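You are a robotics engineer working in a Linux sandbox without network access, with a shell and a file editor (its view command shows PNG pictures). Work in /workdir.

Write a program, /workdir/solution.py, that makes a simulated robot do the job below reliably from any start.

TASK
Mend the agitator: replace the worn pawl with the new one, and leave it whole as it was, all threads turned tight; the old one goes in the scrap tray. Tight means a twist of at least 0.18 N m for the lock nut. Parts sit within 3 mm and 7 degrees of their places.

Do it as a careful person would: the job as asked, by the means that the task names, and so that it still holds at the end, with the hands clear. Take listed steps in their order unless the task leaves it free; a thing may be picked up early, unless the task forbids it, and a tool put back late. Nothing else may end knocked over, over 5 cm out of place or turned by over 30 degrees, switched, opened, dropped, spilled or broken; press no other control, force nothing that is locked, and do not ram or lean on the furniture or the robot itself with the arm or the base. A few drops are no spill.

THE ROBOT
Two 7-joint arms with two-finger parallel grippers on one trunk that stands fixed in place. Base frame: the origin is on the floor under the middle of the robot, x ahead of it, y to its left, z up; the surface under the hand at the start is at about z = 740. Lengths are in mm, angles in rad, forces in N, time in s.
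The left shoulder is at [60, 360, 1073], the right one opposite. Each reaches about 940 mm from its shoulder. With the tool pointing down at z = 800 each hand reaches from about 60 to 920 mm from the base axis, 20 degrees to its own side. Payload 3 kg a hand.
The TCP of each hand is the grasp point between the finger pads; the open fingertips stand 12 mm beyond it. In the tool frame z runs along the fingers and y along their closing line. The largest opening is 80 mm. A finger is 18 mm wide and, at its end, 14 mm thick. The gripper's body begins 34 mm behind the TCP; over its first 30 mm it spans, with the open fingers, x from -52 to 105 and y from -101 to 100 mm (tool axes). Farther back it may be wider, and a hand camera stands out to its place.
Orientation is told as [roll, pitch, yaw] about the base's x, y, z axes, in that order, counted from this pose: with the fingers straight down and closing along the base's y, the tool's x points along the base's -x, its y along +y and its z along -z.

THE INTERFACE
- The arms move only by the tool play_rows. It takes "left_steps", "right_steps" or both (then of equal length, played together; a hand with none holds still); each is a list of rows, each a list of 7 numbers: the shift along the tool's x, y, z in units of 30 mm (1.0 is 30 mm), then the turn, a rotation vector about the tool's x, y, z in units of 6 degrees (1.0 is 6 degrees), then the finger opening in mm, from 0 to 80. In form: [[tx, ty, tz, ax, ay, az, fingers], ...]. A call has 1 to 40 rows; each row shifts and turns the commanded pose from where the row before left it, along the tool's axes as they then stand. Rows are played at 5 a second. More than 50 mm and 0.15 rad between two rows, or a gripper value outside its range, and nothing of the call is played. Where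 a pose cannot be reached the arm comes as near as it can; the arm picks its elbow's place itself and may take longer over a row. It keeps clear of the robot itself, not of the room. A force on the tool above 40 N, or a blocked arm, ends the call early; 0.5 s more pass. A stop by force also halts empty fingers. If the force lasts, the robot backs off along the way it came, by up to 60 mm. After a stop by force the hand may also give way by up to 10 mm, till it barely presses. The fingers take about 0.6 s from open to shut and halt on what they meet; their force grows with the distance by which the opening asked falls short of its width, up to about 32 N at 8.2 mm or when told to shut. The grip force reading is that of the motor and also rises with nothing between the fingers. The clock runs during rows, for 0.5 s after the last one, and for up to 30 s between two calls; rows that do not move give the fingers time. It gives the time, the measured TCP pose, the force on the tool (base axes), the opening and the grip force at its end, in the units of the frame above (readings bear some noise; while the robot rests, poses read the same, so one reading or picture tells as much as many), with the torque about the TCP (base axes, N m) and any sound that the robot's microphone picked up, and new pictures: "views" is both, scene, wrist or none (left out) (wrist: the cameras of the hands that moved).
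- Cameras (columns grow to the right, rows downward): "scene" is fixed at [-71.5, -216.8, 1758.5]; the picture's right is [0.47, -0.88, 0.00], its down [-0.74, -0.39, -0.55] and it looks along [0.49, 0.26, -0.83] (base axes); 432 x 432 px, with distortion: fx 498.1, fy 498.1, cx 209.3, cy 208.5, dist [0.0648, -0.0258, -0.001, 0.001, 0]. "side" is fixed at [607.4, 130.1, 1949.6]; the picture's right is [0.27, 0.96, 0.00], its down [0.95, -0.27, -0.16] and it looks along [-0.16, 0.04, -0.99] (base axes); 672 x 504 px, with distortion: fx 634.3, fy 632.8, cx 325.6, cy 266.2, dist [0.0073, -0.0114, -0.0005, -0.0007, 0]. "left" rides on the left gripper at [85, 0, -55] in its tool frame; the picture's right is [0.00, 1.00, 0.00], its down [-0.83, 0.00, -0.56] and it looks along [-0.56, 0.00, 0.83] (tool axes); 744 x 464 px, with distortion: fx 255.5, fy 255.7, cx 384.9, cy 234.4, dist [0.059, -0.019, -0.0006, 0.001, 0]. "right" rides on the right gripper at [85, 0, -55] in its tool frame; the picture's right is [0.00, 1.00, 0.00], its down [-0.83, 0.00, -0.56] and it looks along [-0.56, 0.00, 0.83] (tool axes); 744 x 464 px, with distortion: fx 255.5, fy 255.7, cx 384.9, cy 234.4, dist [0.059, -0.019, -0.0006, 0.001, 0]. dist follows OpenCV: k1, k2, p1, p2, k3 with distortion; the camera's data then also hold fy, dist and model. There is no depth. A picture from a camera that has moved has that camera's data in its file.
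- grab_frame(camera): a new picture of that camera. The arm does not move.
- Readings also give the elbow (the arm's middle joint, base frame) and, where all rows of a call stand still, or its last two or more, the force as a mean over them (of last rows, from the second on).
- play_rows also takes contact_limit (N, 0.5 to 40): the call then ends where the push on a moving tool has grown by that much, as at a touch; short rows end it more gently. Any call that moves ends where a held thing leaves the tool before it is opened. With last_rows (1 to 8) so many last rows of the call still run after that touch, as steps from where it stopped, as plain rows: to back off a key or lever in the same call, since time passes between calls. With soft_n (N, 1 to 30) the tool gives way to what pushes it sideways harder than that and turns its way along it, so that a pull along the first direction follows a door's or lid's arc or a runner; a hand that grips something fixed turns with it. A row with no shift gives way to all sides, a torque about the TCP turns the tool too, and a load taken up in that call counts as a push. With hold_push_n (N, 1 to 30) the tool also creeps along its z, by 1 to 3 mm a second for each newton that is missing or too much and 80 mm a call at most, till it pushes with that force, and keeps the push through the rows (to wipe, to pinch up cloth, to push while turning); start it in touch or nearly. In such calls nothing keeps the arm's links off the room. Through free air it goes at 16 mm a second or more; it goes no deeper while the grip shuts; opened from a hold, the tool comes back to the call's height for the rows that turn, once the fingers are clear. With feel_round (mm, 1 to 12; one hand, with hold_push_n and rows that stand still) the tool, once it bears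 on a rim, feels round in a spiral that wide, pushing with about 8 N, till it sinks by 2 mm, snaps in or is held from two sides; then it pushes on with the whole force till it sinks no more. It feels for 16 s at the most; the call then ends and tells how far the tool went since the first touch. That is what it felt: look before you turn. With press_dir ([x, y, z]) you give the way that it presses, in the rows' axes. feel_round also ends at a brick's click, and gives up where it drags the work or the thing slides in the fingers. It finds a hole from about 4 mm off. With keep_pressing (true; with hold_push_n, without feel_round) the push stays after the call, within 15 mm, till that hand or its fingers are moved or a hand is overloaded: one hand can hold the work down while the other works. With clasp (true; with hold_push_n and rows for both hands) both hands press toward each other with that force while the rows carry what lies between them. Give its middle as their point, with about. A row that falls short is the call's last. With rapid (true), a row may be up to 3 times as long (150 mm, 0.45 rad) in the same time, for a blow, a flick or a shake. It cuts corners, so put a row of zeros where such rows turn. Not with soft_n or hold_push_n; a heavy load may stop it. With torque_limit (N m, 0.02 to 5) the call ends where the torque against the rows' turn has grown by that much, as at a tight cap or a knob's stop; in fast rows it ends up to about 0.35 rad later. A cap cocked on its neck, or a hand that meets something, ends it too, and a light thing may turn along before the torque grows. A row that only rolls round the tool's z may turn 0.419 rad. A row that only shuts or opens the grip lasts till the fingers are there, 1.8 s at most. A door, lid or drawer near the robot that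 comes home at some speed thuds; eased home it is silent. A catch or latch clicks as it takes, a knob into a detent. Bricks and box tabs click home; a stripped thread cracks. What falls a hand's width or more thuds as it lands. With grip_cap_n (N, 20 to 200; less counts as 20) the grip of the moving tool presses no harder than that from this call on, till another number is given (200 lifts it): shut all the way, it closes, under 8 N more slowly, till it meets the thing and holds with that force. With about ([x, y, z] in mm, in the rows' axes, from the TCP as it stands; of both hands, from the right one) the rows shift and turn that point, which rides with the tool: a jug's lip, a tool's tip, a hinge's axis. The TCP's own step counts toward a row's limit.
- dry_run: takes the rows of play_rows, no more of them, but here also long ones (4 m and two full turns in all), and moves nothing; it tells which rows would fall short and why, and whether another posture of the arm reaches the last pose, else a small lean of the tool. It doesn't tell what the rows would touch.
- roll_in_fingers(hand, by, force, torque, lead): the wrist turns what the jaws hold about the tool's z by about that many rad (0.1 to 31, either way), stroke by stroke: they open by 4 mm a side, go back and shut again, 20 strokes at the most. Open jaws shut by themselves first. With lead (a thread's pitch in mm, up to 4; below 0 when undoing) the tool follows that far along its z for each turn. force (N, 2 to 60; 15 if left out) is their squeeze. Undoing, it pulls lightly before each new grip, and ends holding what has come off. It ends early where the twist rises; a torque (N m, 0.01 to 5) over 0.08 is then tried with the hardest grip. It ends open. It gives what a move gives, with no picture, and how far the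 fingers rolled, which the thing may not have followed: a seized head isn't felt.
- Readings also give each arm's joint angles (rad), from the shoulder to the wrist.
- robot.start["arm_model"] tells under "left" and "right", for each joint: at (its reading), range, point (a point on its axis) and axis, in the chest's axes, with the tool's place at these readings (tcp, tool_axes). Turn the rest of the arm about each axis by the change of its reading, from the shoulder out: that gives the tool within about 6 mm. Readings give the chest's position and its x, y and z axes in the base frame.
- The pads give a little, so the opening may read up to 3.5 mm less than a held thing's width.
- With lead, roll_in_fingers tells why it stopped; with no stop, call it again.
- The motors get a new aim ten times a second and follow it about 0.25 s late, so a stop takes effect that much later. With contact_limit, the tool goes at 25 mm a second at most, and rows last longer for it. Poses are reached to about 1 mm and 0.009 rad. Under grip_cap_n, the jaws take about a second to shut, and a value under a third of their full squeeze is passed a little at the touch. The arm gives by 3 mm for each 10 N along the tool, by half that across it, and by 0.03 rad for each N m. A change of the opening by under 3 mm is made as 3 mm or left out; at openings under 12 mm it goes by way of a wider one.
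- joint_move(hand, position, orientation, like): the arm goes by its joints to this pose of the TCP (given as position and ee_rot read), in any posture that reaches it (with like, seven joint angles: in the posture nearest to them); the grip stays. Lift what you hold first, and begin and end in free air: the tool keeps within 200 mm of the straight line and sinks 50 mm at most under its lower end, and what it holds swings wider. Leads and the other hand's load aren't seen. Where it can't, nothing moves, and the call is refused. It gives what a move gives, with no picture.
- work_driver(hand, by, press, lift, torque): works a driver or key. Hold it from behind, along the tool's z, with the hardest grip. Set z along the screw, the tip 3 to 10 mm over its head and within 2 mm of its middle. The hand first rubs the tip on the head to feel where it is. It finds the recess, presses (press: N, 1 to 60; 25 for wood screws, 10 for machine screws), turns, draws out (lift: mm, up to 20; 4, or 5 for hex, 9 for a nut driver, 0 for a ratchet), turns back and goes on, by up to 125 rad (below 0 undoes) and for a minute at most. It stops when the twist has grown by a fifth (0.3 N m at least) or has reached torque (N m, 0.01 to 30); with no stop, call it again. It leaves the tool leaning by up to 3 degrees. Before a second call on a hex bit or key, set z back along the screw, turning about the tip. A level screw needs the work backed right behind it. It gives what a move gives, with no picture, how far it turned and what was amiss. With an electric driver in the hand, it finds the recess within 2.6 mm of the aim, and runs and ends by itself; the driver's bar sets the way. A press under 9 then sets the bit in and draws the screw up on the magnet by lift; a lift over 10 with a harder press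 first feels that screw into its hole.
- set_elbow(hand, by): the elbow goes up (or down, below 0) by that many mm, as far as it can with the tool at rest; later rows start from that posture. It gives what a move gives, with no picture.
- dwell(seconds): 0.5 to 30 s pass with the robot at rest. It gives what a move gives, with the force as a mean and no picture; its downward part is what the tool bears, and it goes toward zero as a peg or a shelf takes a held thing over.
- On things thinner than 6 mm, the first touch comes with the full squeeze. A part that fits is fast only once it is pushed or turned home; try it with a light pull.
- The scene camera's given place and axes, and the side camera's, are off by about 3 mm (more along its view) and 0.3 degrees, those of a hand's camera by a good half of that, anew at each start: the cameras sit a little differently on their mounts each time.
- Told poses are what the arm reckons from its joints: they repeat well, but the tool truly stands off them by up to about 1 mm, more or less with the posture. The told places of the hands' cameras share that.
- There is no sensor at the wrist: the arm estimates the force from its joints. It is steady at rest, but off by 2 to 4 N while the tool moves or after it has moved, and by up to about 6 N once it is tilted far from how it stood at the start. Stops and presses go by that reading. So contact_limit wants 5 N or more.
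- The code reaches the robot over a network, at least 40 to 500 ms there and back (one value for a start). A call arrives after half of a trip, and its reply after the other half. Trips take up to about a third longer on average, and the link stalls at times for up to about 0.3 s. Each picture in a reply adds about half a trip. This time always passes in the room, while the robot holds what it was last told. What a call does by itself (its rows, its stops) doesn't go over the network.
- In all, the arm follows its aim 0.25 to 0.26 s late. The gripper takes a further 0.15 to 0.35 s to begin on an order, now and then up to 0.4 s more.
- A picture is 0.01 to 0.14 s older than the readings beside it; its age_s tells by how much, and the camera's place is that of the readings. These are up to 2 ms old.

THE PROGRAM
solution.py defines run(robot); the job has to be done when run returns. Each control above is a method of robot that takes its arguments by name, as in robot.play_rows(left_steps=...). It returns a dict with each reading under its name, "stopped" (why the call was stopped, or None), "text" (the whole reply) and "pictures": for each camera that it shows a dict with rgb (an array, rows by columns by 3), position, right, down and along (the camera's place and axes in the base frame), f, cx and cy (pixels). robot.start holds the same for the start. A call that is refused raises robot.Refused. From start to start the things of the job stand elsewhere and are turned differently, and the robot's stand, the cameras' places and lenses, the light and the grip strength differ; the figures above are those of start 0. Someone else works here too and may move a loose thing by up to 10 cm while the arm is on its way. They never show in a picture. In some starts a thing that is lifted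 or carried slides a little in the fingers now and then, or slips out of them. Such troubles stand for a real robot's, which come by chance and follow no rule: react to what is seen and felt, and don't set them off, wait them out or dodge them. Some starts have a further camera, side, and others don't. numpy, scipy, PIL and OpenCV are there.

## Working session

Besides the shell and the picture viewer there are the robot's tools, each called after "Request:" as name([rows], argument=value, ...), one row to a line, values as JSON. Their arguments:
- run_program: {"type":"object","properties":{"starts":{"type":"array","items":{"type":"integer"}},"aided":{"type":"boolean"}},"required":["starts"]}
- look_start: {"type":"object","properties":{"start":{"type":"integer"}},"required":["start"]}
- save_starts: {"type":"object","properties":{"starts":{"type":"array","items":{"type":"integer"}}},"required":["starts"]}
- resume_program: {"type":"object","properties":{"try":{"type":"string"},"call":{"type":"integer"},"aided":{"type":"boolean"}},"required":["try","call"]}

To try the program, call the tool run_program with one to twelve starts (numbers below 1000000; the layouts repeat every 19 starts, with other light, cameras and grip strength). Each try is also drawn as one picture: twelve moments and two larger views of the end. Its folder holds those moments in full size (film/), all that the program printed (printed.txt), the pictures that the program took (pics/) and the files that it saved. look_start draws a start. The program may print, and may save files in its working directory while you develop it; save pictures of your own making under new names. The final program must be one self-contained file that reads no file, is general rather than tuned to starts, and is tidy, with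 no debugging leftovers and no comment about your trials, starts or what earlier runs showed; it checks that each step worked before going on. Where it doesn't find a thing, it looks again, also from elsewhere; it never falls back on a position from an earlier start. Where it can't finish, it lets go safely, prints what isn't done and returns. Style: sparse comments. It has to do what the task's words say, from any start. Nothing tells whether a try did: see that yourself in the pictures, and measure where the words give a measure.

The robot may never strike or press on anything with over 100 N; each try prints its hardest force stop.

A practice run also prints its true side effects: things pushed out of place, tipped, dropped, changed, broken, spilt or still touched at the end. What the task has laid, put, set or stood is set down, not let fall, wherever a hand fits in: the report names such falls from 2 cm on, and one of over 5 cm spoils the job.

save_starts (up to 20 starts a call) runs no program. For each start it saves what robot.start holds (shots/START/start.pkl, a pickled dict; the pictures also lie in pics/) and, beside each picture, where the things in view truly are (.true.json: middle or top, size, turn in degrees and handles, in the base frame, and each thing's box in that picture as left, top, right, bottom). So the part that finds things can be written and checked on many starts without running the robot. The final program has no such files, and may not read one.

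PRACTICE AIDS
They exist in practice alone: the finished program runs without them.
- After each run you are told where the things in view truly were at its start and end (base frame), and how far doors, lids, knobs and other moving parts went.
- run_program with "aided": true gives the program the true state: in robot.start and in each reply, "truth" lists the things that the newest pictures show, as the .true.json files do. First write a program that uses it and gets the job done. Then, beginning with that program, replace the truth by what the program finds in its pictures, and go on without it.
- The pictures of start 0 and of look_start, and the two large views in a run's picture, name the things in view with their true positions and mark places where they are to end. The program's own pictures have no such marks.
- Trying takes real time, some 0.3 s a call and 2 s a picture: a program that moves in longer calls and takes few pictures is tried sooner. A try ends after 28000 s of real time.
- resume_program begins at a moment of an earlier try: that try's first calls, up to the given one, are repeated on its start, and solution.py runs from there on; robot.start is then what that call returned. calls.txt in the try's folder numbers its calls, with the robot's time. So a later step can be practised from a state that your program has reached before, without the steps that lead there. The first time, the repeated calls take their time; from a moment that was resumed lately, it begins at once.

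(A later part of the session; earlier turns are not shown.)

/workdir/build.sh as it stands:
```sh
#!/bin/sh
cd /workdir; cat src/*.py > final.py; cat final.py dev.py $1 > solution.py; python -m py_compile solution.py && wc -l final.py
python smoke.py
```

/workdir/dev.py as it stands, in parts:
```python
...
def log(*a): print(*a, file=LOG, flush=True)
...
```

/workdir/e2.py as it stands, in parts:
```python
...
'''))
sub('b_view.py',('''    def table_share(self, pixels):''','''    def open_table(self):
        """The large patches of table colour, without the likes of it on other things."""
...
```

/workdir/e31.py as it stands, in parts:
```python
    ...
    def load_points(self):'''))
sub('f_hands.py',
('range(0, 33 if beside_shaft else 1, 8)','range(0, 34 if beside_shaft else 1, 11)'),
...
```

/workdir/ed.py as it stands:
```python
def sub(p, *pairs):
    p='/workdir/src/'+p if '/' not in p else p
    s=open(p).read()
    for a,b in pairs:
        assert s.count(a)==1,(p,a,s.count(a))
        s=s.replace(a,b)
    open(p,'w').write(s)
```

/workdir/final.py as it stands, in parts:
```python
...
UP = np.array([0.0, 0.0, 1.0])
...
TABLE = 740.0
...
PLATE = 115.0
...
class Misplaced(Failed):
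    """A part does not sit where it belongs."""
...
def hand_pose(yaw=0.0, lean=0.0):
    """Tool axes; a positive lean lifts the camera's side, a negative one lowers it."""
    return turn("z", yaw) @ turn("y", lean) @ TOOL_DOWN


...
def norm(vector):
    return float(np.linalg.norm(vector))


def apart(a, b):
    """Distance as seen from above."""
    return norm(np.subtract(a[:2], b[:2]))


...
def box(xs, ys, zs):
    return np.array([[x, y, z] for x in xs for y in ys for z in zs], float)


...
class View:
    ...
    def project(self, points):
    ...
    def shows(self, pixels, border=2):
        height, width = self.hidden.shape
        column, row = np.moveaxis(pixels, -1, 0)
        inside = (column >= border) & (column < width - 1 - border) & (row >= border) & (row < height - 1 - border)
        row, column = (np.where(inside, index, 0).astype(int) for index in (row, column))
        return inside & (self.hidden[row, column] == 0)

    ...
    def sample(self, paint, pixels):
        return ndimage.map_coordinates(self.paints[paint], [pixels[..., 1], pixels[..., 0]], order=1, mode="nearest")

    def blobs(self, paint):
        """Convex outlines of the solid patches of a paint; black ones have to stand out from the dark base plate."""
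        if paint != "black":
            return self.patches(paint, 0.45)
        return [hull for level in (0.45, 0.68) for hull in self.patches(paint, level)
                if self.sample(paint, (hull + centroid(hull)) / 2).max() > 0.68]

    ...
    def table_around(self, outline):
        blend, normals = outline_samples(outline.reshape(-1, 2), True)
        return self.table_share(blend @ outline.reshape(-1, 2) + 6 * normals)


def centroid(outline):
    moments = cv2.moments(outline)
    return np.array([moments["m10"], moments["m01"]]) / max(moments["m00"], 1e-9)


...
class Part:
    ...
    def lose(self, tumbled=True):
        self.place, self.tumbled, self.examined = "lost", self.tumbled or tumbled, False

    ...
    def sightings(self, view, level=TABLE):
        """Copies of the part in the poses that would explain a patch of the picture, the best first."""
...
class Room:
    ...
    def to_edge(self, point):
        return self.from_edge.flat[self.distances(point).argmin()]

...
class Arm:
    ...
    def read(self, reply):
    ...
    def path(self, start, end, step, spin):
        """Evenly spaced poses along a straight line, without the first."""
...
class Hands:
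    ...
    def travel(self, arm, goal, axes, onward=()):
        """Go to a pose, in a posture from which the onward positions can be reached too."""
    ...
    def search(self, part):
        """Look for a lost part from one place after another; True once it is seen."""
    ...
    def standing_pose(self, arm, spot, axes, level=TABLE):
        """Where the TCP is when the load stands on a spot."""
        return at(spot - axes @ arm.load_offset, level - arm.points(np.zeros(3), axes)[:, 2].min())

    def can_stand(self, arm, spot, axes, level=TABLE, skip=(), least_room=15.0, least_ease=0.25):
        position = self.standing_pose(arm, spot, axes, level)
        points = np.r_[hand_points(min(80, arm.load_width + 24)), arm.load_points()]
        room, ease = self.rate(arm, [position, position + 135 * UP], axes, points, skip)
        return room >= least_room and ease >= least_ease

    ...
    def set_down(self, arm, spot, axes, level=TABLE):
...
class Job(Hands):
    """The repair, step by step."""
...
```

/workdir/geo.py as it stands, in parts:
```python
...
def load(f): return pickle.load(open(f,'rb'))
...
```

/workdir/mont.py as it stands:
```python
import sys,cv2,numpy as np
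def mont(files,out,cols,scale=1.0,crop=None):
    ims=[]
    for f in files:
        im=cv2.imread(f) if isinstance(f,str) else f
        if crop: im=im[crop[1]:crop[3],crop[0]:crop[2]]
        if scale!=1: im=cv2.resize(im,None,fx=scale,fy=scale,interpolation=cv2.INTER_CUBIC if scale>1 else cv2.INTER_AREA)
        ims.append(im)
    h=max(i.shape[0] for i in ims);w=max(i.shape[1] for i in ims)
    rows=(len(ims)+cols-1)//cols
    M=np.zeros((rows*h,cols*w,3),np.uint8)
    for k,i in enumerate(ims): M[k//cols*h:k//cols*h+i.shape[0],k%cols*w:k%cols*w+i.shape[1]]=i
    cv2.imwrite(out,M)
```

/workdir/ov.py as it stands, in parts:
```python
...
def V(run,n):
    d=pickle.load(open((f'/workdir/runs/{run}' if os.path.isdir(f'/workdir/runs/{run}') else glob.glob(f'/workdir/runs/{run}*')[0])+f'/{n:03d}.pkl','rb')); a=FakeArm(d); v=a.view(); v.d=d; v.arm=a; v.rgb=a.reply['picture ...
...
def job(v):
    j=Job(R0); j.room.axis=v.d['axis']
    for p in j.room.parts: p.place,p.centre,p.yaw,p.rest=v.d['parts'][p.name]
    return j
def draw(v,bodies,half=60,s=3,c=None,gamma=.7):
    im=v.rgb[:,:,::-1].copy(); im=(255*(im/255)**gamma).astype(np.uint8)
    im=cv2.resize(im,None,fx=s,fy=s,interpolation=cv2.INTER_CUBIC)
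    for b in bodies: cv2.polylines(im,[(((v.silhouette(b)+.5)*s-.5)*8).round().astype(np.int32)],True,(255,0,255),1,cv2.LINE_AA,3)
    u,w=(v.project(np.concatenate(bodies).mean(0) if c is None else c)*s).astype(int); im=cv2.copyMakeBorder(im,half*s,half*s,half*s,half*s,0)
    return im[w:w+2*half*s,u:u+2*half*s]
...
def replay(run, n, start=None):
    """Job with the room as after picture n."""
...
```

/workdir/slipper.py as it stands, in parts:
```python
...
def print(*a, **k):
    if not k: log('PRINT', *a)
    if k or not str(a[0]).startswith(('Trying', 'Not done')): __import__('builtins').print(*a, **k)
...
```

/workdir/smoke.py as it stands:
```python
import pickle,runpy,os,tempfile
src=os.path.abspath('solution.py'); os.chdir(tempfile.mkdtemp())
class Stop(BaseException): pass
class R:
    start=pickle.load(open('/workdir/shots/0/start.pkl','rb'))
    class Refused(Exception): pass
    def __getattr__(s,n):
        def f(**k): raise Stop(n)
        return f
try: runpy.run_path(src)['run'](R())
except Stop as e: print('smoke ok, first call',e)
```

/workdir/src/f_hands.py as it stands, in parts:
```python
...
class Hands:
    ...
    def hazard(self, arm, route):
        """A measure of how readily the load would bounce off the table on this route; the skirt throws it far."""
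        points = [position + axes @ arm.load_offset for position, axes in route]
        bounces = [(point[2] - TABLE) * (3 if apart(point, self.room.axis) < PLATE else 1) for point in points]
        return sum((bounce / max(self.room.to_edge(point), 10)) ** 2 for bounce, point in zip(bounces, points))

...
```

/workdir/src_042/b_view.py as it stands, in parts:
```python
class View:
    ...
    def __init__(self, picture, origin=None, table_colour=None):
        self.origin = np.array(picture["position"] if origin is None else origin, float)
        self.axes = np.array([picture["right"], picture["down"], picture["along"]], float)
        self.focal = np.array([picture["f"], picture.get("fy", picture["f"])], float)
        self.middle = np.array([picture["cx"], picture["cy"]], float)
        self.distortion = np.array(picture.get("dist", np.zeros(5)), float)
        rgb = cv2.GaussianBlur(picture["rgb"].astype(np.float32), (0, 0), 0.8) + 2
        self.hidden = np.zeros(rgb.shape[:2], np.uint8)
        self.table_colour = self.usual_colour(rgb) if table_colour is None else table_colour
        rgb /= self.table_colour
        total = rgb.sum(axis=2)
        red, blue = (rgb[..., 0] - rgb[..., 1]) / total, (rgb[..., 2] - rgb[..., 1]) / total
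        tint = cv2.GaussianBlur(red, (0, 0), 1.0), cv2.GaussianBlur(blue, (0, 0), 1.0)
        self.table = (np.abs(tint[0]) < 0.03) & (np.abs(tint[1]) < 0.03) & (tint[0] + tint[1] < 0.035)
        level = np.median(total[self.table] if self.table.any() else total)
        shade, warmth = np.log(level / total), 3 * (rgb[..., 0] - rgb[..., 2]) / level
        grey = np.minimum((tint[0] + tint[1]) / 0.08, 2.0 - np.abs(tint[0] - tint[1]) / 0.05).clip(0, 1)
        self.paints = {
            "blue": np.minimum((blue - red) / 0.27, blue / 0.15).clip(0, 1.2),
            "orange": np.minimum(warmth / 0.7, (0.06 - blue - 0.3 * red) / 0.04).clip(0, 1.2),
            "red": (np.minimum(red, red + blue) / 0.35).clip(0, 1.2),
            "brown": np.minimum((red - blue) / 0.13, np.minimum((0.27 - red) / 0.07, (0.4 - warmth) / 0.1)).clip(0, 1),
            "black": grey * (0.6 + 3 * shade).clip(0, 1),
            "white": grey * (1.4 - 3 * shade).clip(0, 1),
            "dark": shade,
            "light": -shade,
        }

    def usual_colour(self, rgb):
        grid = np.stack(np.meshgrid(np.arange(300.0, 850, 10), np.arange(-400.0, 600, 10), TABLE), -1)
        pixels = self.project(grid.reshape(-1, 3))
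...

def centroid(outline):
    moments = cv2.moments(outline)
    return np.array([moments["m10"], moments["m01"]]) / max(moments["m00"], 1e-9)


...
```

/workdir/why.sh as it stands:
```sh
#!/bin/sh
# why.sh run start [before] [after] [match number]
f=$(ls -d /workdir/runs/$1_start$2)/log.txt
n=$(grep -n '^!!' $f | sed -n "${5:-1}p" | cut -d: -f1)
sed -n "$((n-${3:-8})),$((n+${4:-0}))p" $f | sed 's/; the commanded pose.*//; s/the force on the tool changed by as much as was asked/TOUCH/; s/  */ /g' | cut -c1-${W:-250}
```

View /workdir/runs/046_start255/film.png

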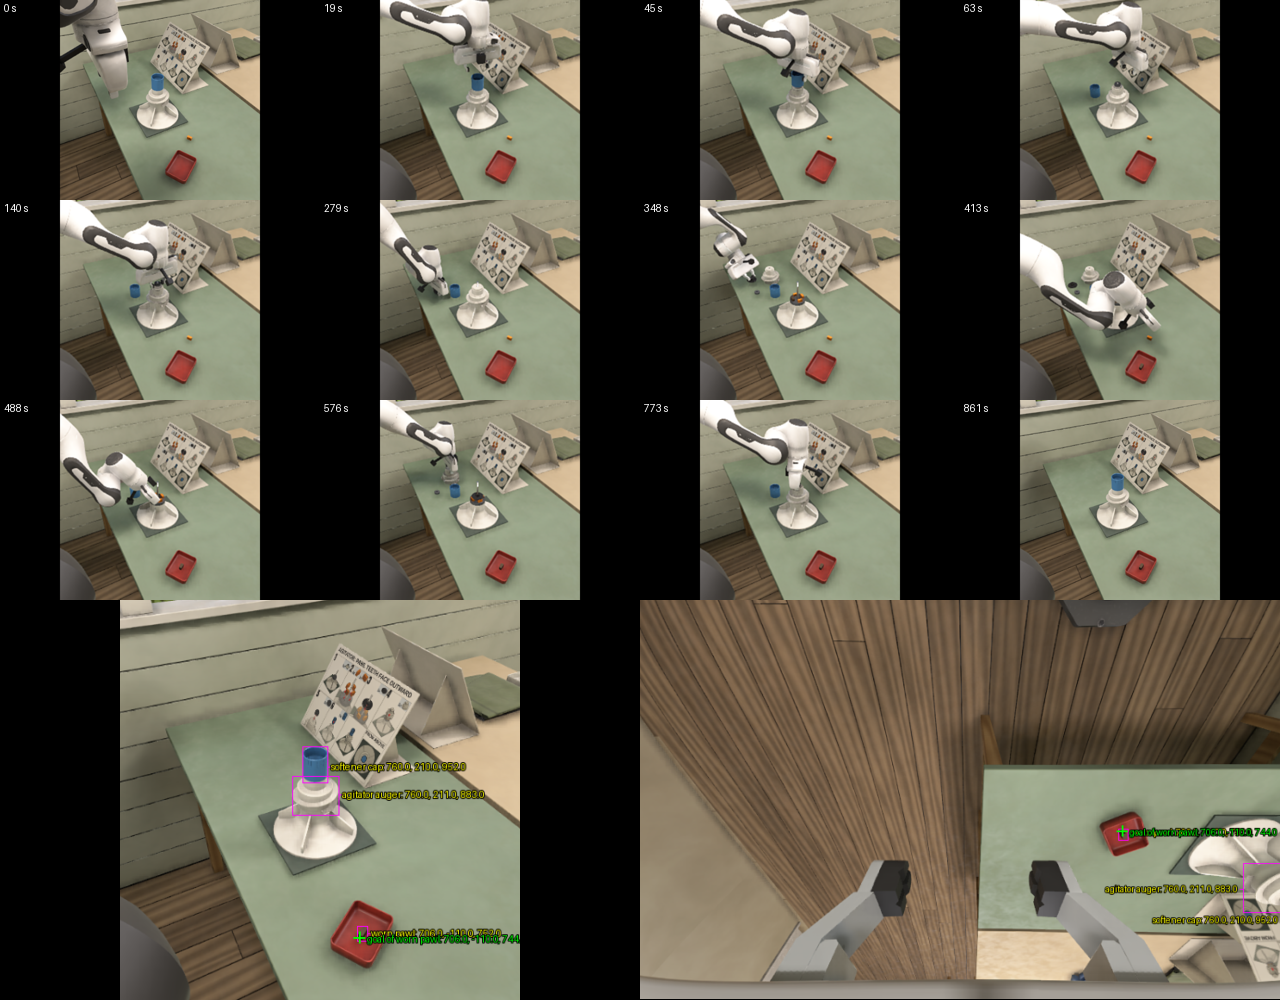

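```bash
cd /workdir && ./build.sh >/dev/null; awk '{d=$2-p; p=$2; printf "%s:%s%.1f ", $1, substr($4,1,1), d}' runs/046_start255/calls.txt | cut -c1-2400
```

```text
1:j2.6 2:j2.7 3:p1.1 4:p3.3 5:p1.1 6:p3.3 7:p1.1 8:p3.3 9:p1.1 10:p3.3 11:p1.0 12:d1.0 13:p7.3 14:p1.0 15:p1.7 16:p1.1 17:p2.0 18:p1.5 19:p2.2 20:p2.9 21:p1.8 22:d0.8 23:p3.3 24:p1.1 25:p3.5 26:p1.8 27:p1.6 28:d0.5 29:p3.6 30:p1.1 31:p1.7 32:p1.1 33:p1.7 34:p1.0 35:p1.2 36:p1.0 37:p1.1 38:p1.0 39:p1.1 40:p1.5 41:p1.6 42:r61.9 43:r64.1 44:r59.7 45:p1.3 46:p2.9 47:p1.3 48:d1.2 49:p4.3 50:p1.1 51:p3.5 52:p1.9 53:p1.5 54:d0.5 55:p5.3 56:p1.1 57:p1.8 58:p1.0 59:p1.8 60:p1.5 61:p1.9 62:p2.8 63:p3.9 64:d0.8 65:p3.9 66:p1.0 67:p3.8 68:p1.7 69:p1.5 70:p3.1 71:j3.3 72:d0.6 73:p2.1 74:p1.1 75:p1.9 76:p1.1 77:p1.5 78:p1.1 79:p1.1 80:p1.5 81:p1.7 82:p2.9 83:p3.1 84:d0.9 85:p4.2 86:p1.2 87:p3.7 88:p1.7 89:p1.3 90:p3.5 91:j2.5 92:d0.4 93:p2.4 94:p1.2 95:p2.7 96:j2.8 97:d0.4 98:p2.3 99:p1.1 100:p2.0 101:p1.1 102:p1.6 103:p1.1 104:p1.0 105:p1.5 106:p1.8 107:p2.9 108:d0.8 109:p4.7 110:p1.1 111:p3.8 112:p1.8 113:p1.3 114:p1.5 115:p1.1 116:d4.2 117:p4.2 118:p1.1 119:p1.9 120:p1.1 121:p1.6 122:p1.2 123:p4.8 124:j3.3 125:d0.5 126:p8.0 127:p1.2 128:p2.0 129:p1.1 130:p1.5 131:p1.5 132:p2.2 133:d1.6 134:p3.3 135:p1.1 136:p3.9 137:p1.7 138:p1.5 139:p3.6 140:j2.9 141:j2.6 142:d0.4 143:p3.3 144:p1.1 145:p2.0 146:p1.0 147:p1.5 148:p1.5 149:p1.8 150:d0.7 151:p5.4 152:p1.1 153:p1.1 154:p1.1 155:p1.2 156:p1.1 157:p1.1 158:p1.0 159:p2.9 160:p1.7 161:p1.3 162:p1.1 163:p2.7 164:p1.1 165:p2.5 166:j3.0 167:d0.4 168:p3.0 169:p1.1 170:p1.9 171:p1.1 172:p1.5 173:p1.0 174:p1.2 175:p1.0 176:p1.1 177:p1.1 178:p1.1 179:p1.5 180:p2.2 181:d0.7 182:p4.1 183:p1.1 184:p1.1 185:p1.1 186:p8.1 187:p1.7 188:p1.3 189:p1.1 190:p2.8 191:p1.1 192:p2.4 193:j3.3 194:d0.4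 195:p2.5 196:p1.0 197:p1.7 198:p1.2 199:p2.5 200:p1.8 201:p1.8 202:p1.6 203:p2.2 204:d0.7 205:p3.9 206:p1.1 207:p1.0 208:p1.1 209:p1.1 210:p1.0 211:p1.1 212:p1.1 213:p5.5 214:p5.5 215:p1.6 216:p1.5 217:p1.1 218:p2.2 219:p1.1 220:d0.8 221:p6.6 222:p1.0 223:p1.8 224:p1.1 225:p1.7 226:p1.0 227:p1.7 228:p1.6 229:p1.7 230:d0.9 231:p8.7 232:p1.1 233:p1.1 234:p1.1 235:p1.2 236:p1.0 237:p3.5 238:r65.5 239:r63.1 240:r27.9 241:p1.7 242:p1.5 243:p1.0 244:p2.3 245:p1.0 246:d0.7 247:p6.6 248:p1.1 249:p1.7 250:p1.1 251:p1.7 252:p1.0 253:p1.9 254:p1.5 255:p2.2 256:d0.6 257:p3.4 258:p1.1 259:p1.1 260:p1.0 261:p4.2 262:p2.0 263:p2.8 264:p2.1 265:p1.7 266:p1.1 267:p2.1 268:p1.0 269:p1.6 270:p1.6 271:p2.3 272:j3.4 
```

Request:
run_program(starts=[255], aided=true)

```text
start 255: the program ran to its end; ended at 863 s after 331 calls; force stops 0; side effects: none; picture: runs/047_start255/film.png
truly, at the start (base frame, mm): new pawl middle [820.0, 2.0, 748.0], turned -148.0 degrees; agitator auger middle [760.0, 210.0, 883.0], turned -90.0 degrees; softener cap middle [760.0, 210.0, 952.0], turned -90.0 degrees; scrap tray top [706.0, -110.0, 744.0], turned -147.0 degrees
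truly, at the end (base frame, mm): new pawl middle [820.0, 2.0, 748.0], turned -148.0 degrees; ratchet pawl middle [760.0, 184.0, 858.0], turned -90.0 degrees; ratchet pawl middle [786.0, 210.0, 858.0], turned 0.0 degrees; ratchet pawl middle [760.0, 236.0, 858.0], turned 90.0 degrees; pawl retainer middle [660.0, 691.0, 750.0], turned -31.0 degrees; agitator auger middle [689.0, 571.0, 786.0], turned -90.0 degrees; lock nut middle [811.0, 480.0, 748.0], turned -123.0 degrees; softener cap middle [720.0, 419.0, 770.0], turned -90.0 degrees; worn pawl middle [522.0, 76.0, 746.0], turned 175.0 degrees; scrap tray top [706.0, -110.0, 744.0], turned -147.0 degrees
Trying again: the worn pawl slipped out of the fingers.
Stopped: the worn pawl could not be found.
Not done: put the worn pawl in the scrap tray; fit the new pawl; refit the retainer; refit the auger; refit the lock nut; refit the cap.
```

```bash
cd /workdir && W=170 ./why.sh 047 255 3 0 | sed 's/F\[[^]]*\] q\[[^]]*\]//'; cat > t.py <<'E'
from ov import *
run='047_start255'; T=np.array([522,76,746.]); ims=[]
ns=sorted(int(os.path.basename(f)[:3]) for f in glob.glob(f'runs/{run}/*.pkl'))
for n in ns[20:36]:
    v=V(run,n); px=v.project(T)
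    if v.d['parts']['worn pawl'][0]!='lost': continue
    if not v.shows(px): print(n,'hidden',v.d['p'].round()); continue
    j=job(v); w=j.worn; w.tumbled=True
    bl=[o for o in v.blobs('brown') if np.linalg.norm(centroid(o)-px)<15]
    s=[x for x in w.sightings(v) if apart(x.centre,T)<30]
    print(n,v.d['p'].round(),'dist',round(norm(v.origin-T)),'brown',v.sample('brown',px[None]).round(2),'blobs',[(round(cv2.contourArea(o)),round(v.table_around(o),2)) for o in bl],'sight',len(s))
    a=draw(v,[T+box((-1,1),(-1,1),(0,))],30,4,T); m=v.paints['brown']; u,r=px.astype(int); m=np.pad(m,30)[r:r+60,u:u+60]
    ims.append(np.vstack([a,np.dstack([cv2.resize((m*255).clip(0,255).astype(np.uint8),None,fx=4,fy=4,interpolation=0)]*3)]))
mont(ims[:6],'v/a.png',6)
E
python t.py
```

```text
 #101 386s l play [731.6 210. 891.4] y0 l-35 w20.9  
~ route worn pawl True hazard 33 n 20 top 152 skirt 5 mid [-196. -178. 39.] off 0.4/1.7 fore 67 cpu 0.1
 #103 391s l play [597.7 -1.9 793.9] y-39 l-25 w0.0  stopped in row 15 (left hand): the held thing left the tool
!! travel Dropped the worn pawl slipped out of the fingers
21 [ 597.   -1. 1011.] dist 331 brown [0.99] blobs [] sight 0
22 [ 596.   -2. 1009.] dist 328 brown [0.96] blobs [] sight 0
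23 [ 597.   -3. 1011.] dist 369 brown [1.] blobs [] sight 0
24 [ 598.  -51. 1011.] dist 346 brown [0.97] blobs [] sight 0
25 [ 600.  211. 1011.] dist 349 brown [0.9] blobs [] sight 0
26 hidden [ 599. -291. 1009.]
27 [ 821.  379. 1010.] dist 534 brown [0.8] blobs [] sight 0
28 [ 600.  470. 1010.] dist 508 brown [0.95] blobs [] sight 0
29 hidden [ 600.  710. 1010.]
30 hidden [ 710. -113. 1012.]
35 hidden [ 734.  209. 1010.]
36 [ 734.  209. 1010.] dist 442 brown [0.77] blobs [] sight 0
```

View /workdir/v/a.png

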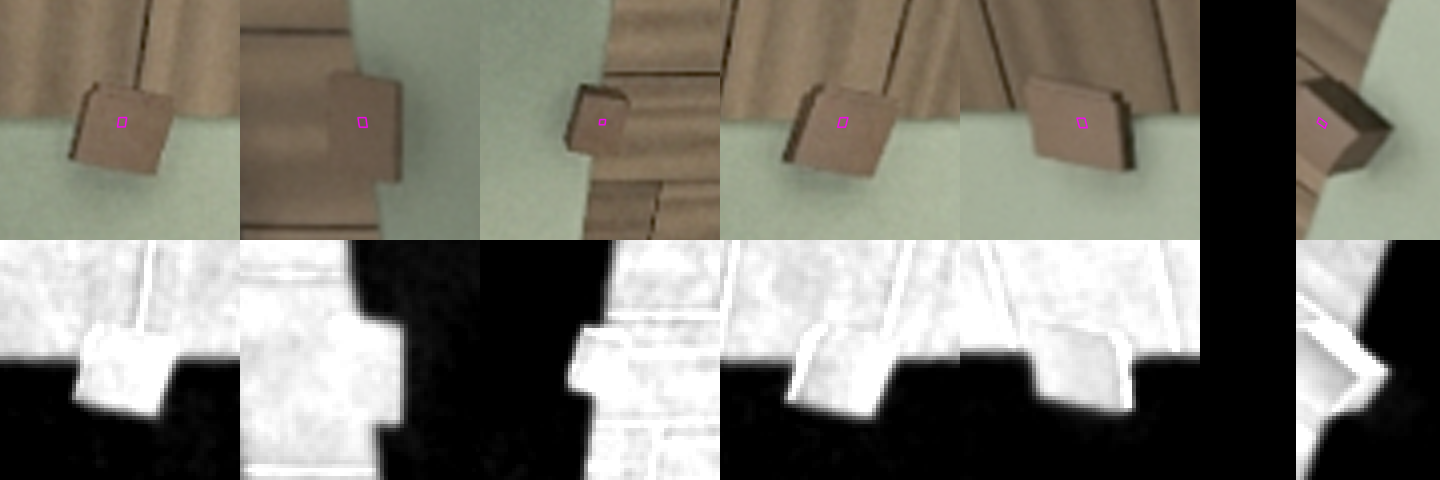

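```bash
cd /workdir && cat > e32.py <<'E'
from ed import sub
sub('b_view.py',('''            "light": -shade,
        }
''','''            "light": -shade,
        }
        # The floor is as brown as the worn pawl, which may lie at the table's edge.
        self.paints["brown"][wide_areas(self.paints["brown"] > 0.45, 50)] = 0
'''),
('''def centroid(outline):''','''def wide_areas(mask, radius):
    """The parts of a mask that a disc of this radius can sweep."""
    core = cv2.distanceTransform(cv2.medianBlur(mask.astype(np.uint8), 5), cv2.DIST_L2, 5) > radius
    return cv2.distanceTransform((~core).astype(np.uint8), cv2.DIST_L2, 5) < radius + 2


def centroid(outline):'''))
sub('f_hands.py',('''        bounces = [(point[2] - TABLE) * (3 if apart(point, self.room.axis) < PLATE else 1) for point in points]
''','''        bounces = [(point[2] - TABLE + 50) * (2 if apart(point, self.room.axis) < PLATE else 1) for point in points]
'''))
E
python e32.py && ./build.sh && python t.py && python - <<'E'
from ov import *
j=replay('047_start255',20)
A=j.room.axis
print([round(j.room.to_edge(A+[x,-150,0])) for x in (-240,-220,-200,-180,-140,-100,0,100,200)])
E
```

```text
1838 final.py
smoke ok, first call joint_move
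21 [ 597.   -1. 1011.] dist 331 brown [0.] blobs [(217, np.float64(0.61))] sight 0
22 [ 596.   -2. 1009.] dist 328 brown [0.96] blobs [] sight 0
23 [ 597.   -3. 1011.] dist 369 brown [0.] blobs [(71, np.float64(0.58))] sight 0
24 [ 598.  -51. 1011.] dist 346 brown [0.] blobs [(220, np.float64(0.62))] sight 0
25 [ 600.  211. 1011.] dist 349 brown [0.] blobs [(229, np.float64(0.63))] sight 0
26 hidden [ 599. -291. 1009.]
27 [ 821.  379. 1010.] dist 534 brown [0.8] blobs [] sight 0
28 [ 600.  470. 1010.] dist 508 brown [0.] blobs [(204, np.float64(0.47))] sight 0
29 hidden [ 600.  710. 1010.]
30 hidden [ 710. -113. 1012.]
35 hidden [ 734.  209. 1010.]
36 [ 734.  209. 1010.] dist 442 brown [0.] blobs [] sight 0
[0, 20, 40, 60, 100, 140, 240, 287, 253]
```

View /workdir/v/a.png

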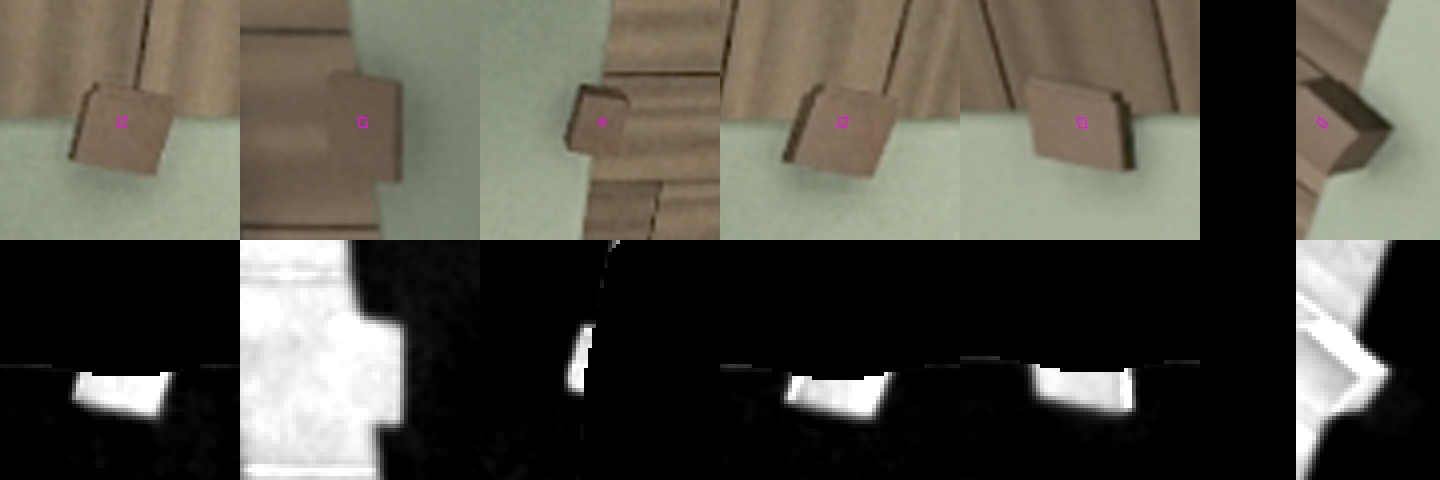

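```bash
cd /workdir && sed -i 's/cv2.DIST_L2, 5) < radius + 2/cv2.DIST_L2, 5) < radius/' src/b_view.py && ./build.sh >/dev/null && python drops.py 03 | grep -B3 -E "worn pawl .*(-233,116|-226,-578)" | grep -E "^0|-233|-226" | cut -c1-70; cat > t.py <<'E'
from ov import *
import re
def check(run,T,limit=14):
    ns=sorted(int(os.path.basename(f)[:3]) for f in glob.glob(f'runs/{run}/*.pkl')); k=0; out=[]
    for n in ns:
        d=pickle.load(open(f'runs/{run}/{n:03d}.pkl','rb'))
        if d['parts']['worn pawl'][0]!='lost': continue
        k+=1
        if k>limit: break
        v=V(run,n); P=v.d['axis']+T; px=v.project(P)
        if not v.shows(px): continue
        j=job(v); w=j.worn; w.tumbled=True
        al=w.sightings(v); s=[x for x in al if apart(x.centre,P)<30]
        out.append(f"{n}:"+(f"{(s[0].centre-P).round()} t{s[0].tilt:.0f} y{s[0].yaw}" if s else '-')+(f'(+{len(al)-len(s)} other)' if len(al)>len(s) else ''))
    print(run,' '.join(out))
check('047_start255',[-238,-134,6])
for f in glob.glob('runs/03*/log.txt'):
    t=open(f).read()
    m=re.search(r'truth softener cap \[(.*?)\]',t)
    if not m: continue
    A=np.array(eval(m[1]))*[1,1,0]+[0,0,740]
    for T in ([-233,116,6],[-226,-578,6]):
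        if any(norm(np.array(eval(x))-A-T)<2 for x in re.findall(r'truth worn pawl \[(.*?)\]',t)): check(f[5:-8],T)
E
python t.py
```

```text
037_start1 
   L338 worn pawl [-62,2,233] -> [-233,116,6] t90: notfound nogrip nog
   L395 worn pawl [-65,-308,229] -> [-226,-578,6] t90: notfound nogrip
047_start255 21:[ 5. -1.  5.] t90 y80 22:- 23:- 24:[ 6. -2.  5.] t90 y80 25:[4. 2. 5.] t90 y90 27:- 28:- 36:- 38:[4. 2. 5.] t90 y90
038_start109 56:- 58:- 61:[-1. -0.  0.] t90 y230 72:-
037_start1 51:- 52:- 53:[ 1. -1.  5.] t90 y0 56:[1. 2. 5.] t90 y180 59:- 66:- 67:-
```

```bash
cd /workdir && cat > edge.py <<'E'


_lay, ONCE = Job.lay_in_tray, []
def lay_in_tray(s, arm):
    if ONCE: return _lay(s, arm)
    ONCE.append(1)
    rng = np.random.default_rng(int(abs(s.robot.start['left_position'][0] * 1000)))
    for _ in range(60):
        spot = s.room.axis + [rng.uniform(-236, -222), rng.uniform(-330, -100), 0]
        axes = hand_pose(rng.uniform(-180, 180), rng.choice([-35, 45, 50]))
        if s.can_stand(arm, spot, axes, least_ease=0.3):
            with suppress(Unreachable):
                s.travel(arm, s.standing_pose(arm, spot, axes) + 40 * UP, axes)
                part = arm.load; s.set_down(arm, spot, axes); log('TOSS worn pawl at the edge')
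                part.centre = part.centre + [60, 0, 0]; part.lose()
                raise Misplaced('edge test')
    return _lay(s, arm)
Job.lay_in_tray = lay_in_tray
E
./build.sh edge.py
```

```text
1838 final.py
smoke ok, first call joint_move
```

Request:
run_program(starts=[267,268,270,273,274,276,281,282], aided=true)

```text
start 267: the program ran to its end; ended at 868 s after 300 calls; force stops 0; side effects: none; picture: runs/048_start267/film.png
truly, at the start (base frame, mm): new pawl middle [565.0, -59.0, 748.0], turned 7.0 degrees; agitator auger middle [660.0, 160.0, 883.0], turned -90.0 degrees; softener cap middle [660.0, 160.0, 952.0], turned -90.0 degrees; scrap tray top [861.0, -111.0, 744.0], turned -67.0 degrees
truly, at the end (base frame, mm): new pawl middle [634.0, 160.0, 858.0], turned 180.0 degrees; agitator auger middle [659.0, 160.0, 883.0], turned -88.0 degrees; softener cap middle [660.0, 160.0, 952.0], turned -90.0 degrees; worn pawl middle [866.0, -111.0, 750.0], turned -160.0 degrees; scrap tray top [862.0, -110.0, 744.0], turned -67.0 degrees
Trying again: edge test.
The agitator is mended.

start 268: the program ran to its end; ended at 1022 s after 393 calls; force stops 1, the hardest at 40 N; side effects: none; picture: runs/048_start268/film.png
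truly, at the start (base frame, mm): new pawl middle [460.0, 172.0, 748.0], turned -27.0 degrees; agitator auger middle [660.0, 260.0, 883.0], turned -90.0 degrees; softener cap middle [660.0, 260.0, 952.0], turned -90.0 degrees; scrap tray top [684.0, 23.0, 744.0], turned -17.0 degrees
truly, at the end (base frame, mm): new pawl middle [634.0, 260.0, 858.0], turned 180.0 degrees; agitator auger middle [660.0, 261.0, 883.0], turned -90.0 degrees; softener cap middle [660.0, 260.0, 952.0], turned -89.0 degrees; worn pawl middle [683.0, 20.0, 750.0], turned 150.0 degrees; scrap tray top [684.0, 23.0, 744.0], turned -17.0 degrees
Trying again: edge test.
Trying again: the new pawl slipped out of the fingers.
The agitator is mended.

start 270: the program ran to its end; ended at 1103 s after 455 calls; force stops 0; side effects: none; picture: runs/048_start270/film.png
truly, at the start (base frame, mm): new pawl middle [427.0, -99.0, 748.0], turned 122.0 degrees; agitator auger middle [610.0, 210.0, 883.0], turned -90.0 degrees; softener cap middle [610.0, 210.0, 952.0], turned -90.0 degrees; scrap tray top [677.0, -43.0, 744.0], turned 119.0 degrees
truly, at the end (base frame, mm): new pawl middle [584.0, 210.0, 858.0], turned 179.0 degrees; agitator auger middle [610.0, 210.0, 883.0], turned -79.0 degrees; softener cap middle [610.0, 210.0, 952.0], turned -90.0 degrees; worn pawl middle [679.0, -47.0, 752.0], turned 20.0 degrees; scrap tray top [677.0, -43.0, 744.0], turned 119.0 degrees
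Trying again: edge test.
The agitator is mended.

start 273: the program ran to its end; ended at 907 s after 314 calls; force stops 0; side effects: none; picture: runs/048_start273/film.png
truly, at the start (base frame, mm): new pawl middle [593.0, -22.0, 748.0], turned -7.0 degrees; agitator auger middle [660.0, 310.0, 883.0], turned -90.0 degrees; softener cap middle [660.0, 310.0, 952.0], turned -90.0 degrees; scrap tray top [727.0, 94.0, 744.0], turned -60.0 degrees
truly, at the end (base frame, mm): new pawl middle [633.0, 310.0, 858.0], turned 180.0 degrees; agitator auger middle [661.0, 310.0, 883.0], turned -90.0 degrees; softener cap middle [660.0, 310.0, 952.0], turned -90.0 degrees; worn pawl middle [730.0, 94.0, 750.0], turned 110.0 degrees; scrap tray top [727.0, 94.0, 744.0], turned -60.0 degrees
Trying again: edge test.
The agitator is mended.

start 274: the program ran to its end; ended at 899 s after 299 calls; force stops 0; side effects: none; picture: runs/048_start274/film.png
truly, at the start (base frame, mm): new pawl middle [820.0, 2.0, 748.0], turned -148.0 degrees; agitator auger middle [760.0, 210.0, 883.0], turned -90.0 degrees; softener cap middle [760.0, 210.0, 952.0], turned -90.0 degrees; scrap tray top [706.0, -110.0, 744.0], turned -147.0 degrees
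truly, at the end (base frame, mm): new pawl middle [734.0, 209.0, 858.0], turned 180.0 degrees; agitator auger middle [760.0, 209.0, 883.0], turned -90.0 degrees; softener cap middle [760.0, 210.0, 952.0], turned -91.0 degrees; worn pawl middle [707.0, -111.0, 750.0], turned -150.0 degrees; scrap tray top [706.0, -110.0, 744.0], turned -147.0 degrees
Trying again: edge test.
The agitator is mended.

start 276: the program ran to its end; ended at 933 s after 282 calls; force stops 0; side effects: none; picture: runs/048_start276/film.png
truly, at the start (base frame, mm): new pawl middle [573.0, -141.0, 748.0], turned -61.0 degrees; agitator auger middle [760.0, 110.0, 883.0], turned -90.0 degrees; softener cap middle [760.0, 110.0, 952.0], turned -90.0 degrees; scrap tray top [823.0, -106.0, 744.0], turned 166.0 degrees; agitator base middle [760.0, 110.0, 847.0], turned -90.0 degrees
truly, at the end (base frame, mm): new pawl middle [734.0, 110.0, 858.0], turned -180.0 degrees; agitator auger middle [760.0, 110.0, 883.0], turned -90.0 degrees; softener cap middle [760.0, 110.0, 952.0], turned -91.0 degrees; worn pawl middle [824.0, -111.0, 750.0], turned -10.0 degrees; scrap tray top [823.0, -106.0, 744.0], turned 166.0 degrees
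Trying again: edge test.
The agitator is mended.

start 281: the program ran to its end; ended at 975 s after 350 calls; force stops 0; side effects: none; picture: runs/048_start281/film.png
truly, at the start (base frame, mm): new pawl middle [580.0, -94.0, 748.0], turned -115.0 degrees; agitator auger middle [660.0, 210.0, 883.0], turned -90.0 degrees; softener cap middle [660.0, 210.0, 952.0], turned -90.0 degrees; scrap tray top [678.0, -56.0, 744.0], turned -81.0 degrees; scrap tray middle [678.0, -56.0, 754.0], turned -81.0 degrees
truly, at the end (base frame, mm): new pawl middle [634.0, 210.0, 858.0], turned 180.0 degrees; agitator auger middle [660.0, 210.0, 883.0], turned -90.0 degrees; softener cap middle [660.0, 210.0, 952.0], turned -90.0 degrees; worn pawl middle [679.0, -56.0, 750.0], turned 90.0 degrees; scrap tray top [678.0, -56.0, 744.0], turned -81.0 degrees
Trying again: the auger slipped out of the fingers.
Trying again: edge test.
The agitator is mended.

start 282: the program ran to its end; ended at 1092 s after 441 calls; force stops 1, the hardest at 40 N; side effects: none; picture: runs/048_start282/film.png
truly, at the start (base frame, mm): new pawl middle [423.0, -4.0, 748.0], turned 131.0 degrees; agitator auger middle [510.0, 160.0, 883.0], turned -90.0 degrees; softener cap middle [510.0, 160.0, 952.0], turned -90.0 degrees; scrap tray top [479.0, -151.0, 744.0], turned -11.0 degrees; scrap tray middle [479.0, -151.0, 754.0], turned -11.0 degrees
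truly, at the end (base frame, mm): new pawl middle [484.0, 160.0, 858.0], turned 180.0 degrees; agitator auger middle [510.0, 161.0, 883.0], turned -90.0 degrees; softener cap middle [510.0, 160.0, 952.0], turned -91.0 degrees; worn pawl middle [481.0, -152.0, 750.0], turned -100.0 degrees; scrap tray top [479.0, -151.0, 744.0], turned -11.0 degrees
Trying again: edge test.
Trying again: the new pawl slipped out of the fingers.
Trying again: the retainer slipped out of the fingers.
Trying again: the retainer slipped out of the fingers.
The agitator is mended.
```

```bash
cd /workdir && for s in 268 282; do f=runs/048_start$s/log.txt; n=$(grep -n -E "stopped in row" $f | grep -v -E "changed by as much|left the tool" | head -1 | cut -d: -f1); echo == $s; sed -n "$((n-5)),$((n+4))p" $f | sed 's/; the commanded pose.*//; s/  */ /g; s/q\[[^]]*\]//; s/the force on the tool changed by as much as was asked/TOUCH/' | cut -c1-250; done; python drops.py 048 | cut -c1-150
```

```text
== 268
 #103 365s r play [630.9 260.3 871.8] y-0 l-35 w21.0 F[ 1.3 -0.6 1.9]  
* close_on True [ 5.6 -0. 12.4] (0.0cpu)
 #104 368s r play [630.8 260.6 890.8] y-0 l-35 w21.0 F[2.6 0.6 2. ]  
~ route worn pawl True hazard 122 n 23 top 187 skirt 7 mid [ 3. -209. 86.] off 0.7/1.7 fore 68 cpu 0.1
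 #106 377s r play [428.7 28.3 794.6] y-75 l50 w21.0 F[0.5 0. 1.7]  
 #107 380s r play [429.2 27.4 754.7] y-75 l50 w21.0 F[0.7 1. 1.3]  {'contact_limit': 6} stops so far: 1, the hardest at 40 N | stopped in row 11 (right hand): the force on the tool passed its limit at 40 N (the readings are from after the stop)
 #108 381s r play [429.2 27.4 754.8] y-75 l50 w44.8 F[0.7 0.9 1.3]  stops so far: 1, the hardest at 40 N
 #109 382s r play [429.5 27.1 783.2] y-75 l50 w44.8 F[0.9 0.2 1.7]  stops so far: 1, the hardest at 40 N
TOSS worn pawl at the edge
!! scrap_worn Misplaced edge test
== 282
 #109 362s r play [481.2 159.9 872.2] y-0 l-35 w21.1 F[-1.9 1.6 -1.2]  
* close_on True [ 5.5 0. 12.7] (0.0cpu)
 #110 364s r play [480.9 160.3 891.7] y-0 l-35 w21.1 F[-0.4 2.6 -2.6]  
~ route worn pawl True hazard 376 n 38 top 152 skirt 11 mid [ 1. -234. 52.] off 0.6/1.7 fore 68 cpu 0.1
 #112 373s r play [270.5 -46.6 793.9] y161 l50 w21.1 F[-0.4 -1.2 -1.3]  
 #113 376s r play [270.7 -47.4 754.7] y161 l50 w21.1 F[-1.4 1.8 -0.6]  {'contact_limit': 6} stops so far: 1, the hardest at 40 N | stopped in row 11 (right hand): the force on the tool passed its limit at 40 N (the readings are from after the stop)
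 #114 377s r play [270.7 -47.4 754.7] y161 l50 w45.0 F[-1.6 1.6 -0.5]  stops so far: 1, the hardest at 40 N
 #115 378s r play [270.9 -47.3 783.4] y161 l50 w45.0 F[-0.2 2.2 -1.7]  stops so far: 1, the hardest at 40 N
TOSS worn pawl at the edge
!! scrap_worn Misplaced edge test
048_start267 
   L173 ? [-213,-310,44] -> ?:
048_start268 
   L169 ? [-230,-233,43] -> ?: 
   L251 NAT new pawl [-100,-155,57] -> [-103,-182,6] t90: 90 > 180 > 90 > 0 >
048_start270 
   L175 ? [-221,-130,51] -> ?: > notfound notfound nogrip nogrip
048_start273 
   L165 ? [-239,-338,44] -> ?: U > >
048_start274 
   L165 ? [-224,-139,44] -> ?: >
048_start276 
   L166 ? [-228,-123,43] -> ?:
048_start281 
   L95 NAT auger [0,-1,250] -> [1,0,143] t0: notfound 
   L243 ? [-230,-303,43] -> ?: >
048_start282 
   L175 ? [-239,-207,43] -> ?: > 
   L301 NAT new pawl [98,-223,54] -> [180,-221,52] t97: WRONG180/0@42 > 90 > 0 
   L474 NAT retainer [240,18,67] -> [269,15,10] t0: 0 > 
   L546 NAT retainer [241,17,62] -> [241,18,10] t0: 0
```

```bash
cd /workdir && ./build.sh && cp final.py solution.py && wc -l solution.py && awk 'length>120' solution.py | wc -l && grep -n -i -E "truth|pickle|open\(|log\.txt|imwrite|\.save\(" solution.py | head; md5sum solution.py final.py
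```

```text
1838 final.py
smoke ok, first call joint_move
1838 solution.py
0
e1d443348a33070b9ac60e88320aa33f  solution.py
e1d443348a33070b9ac60e88320aa33f  final.py
```

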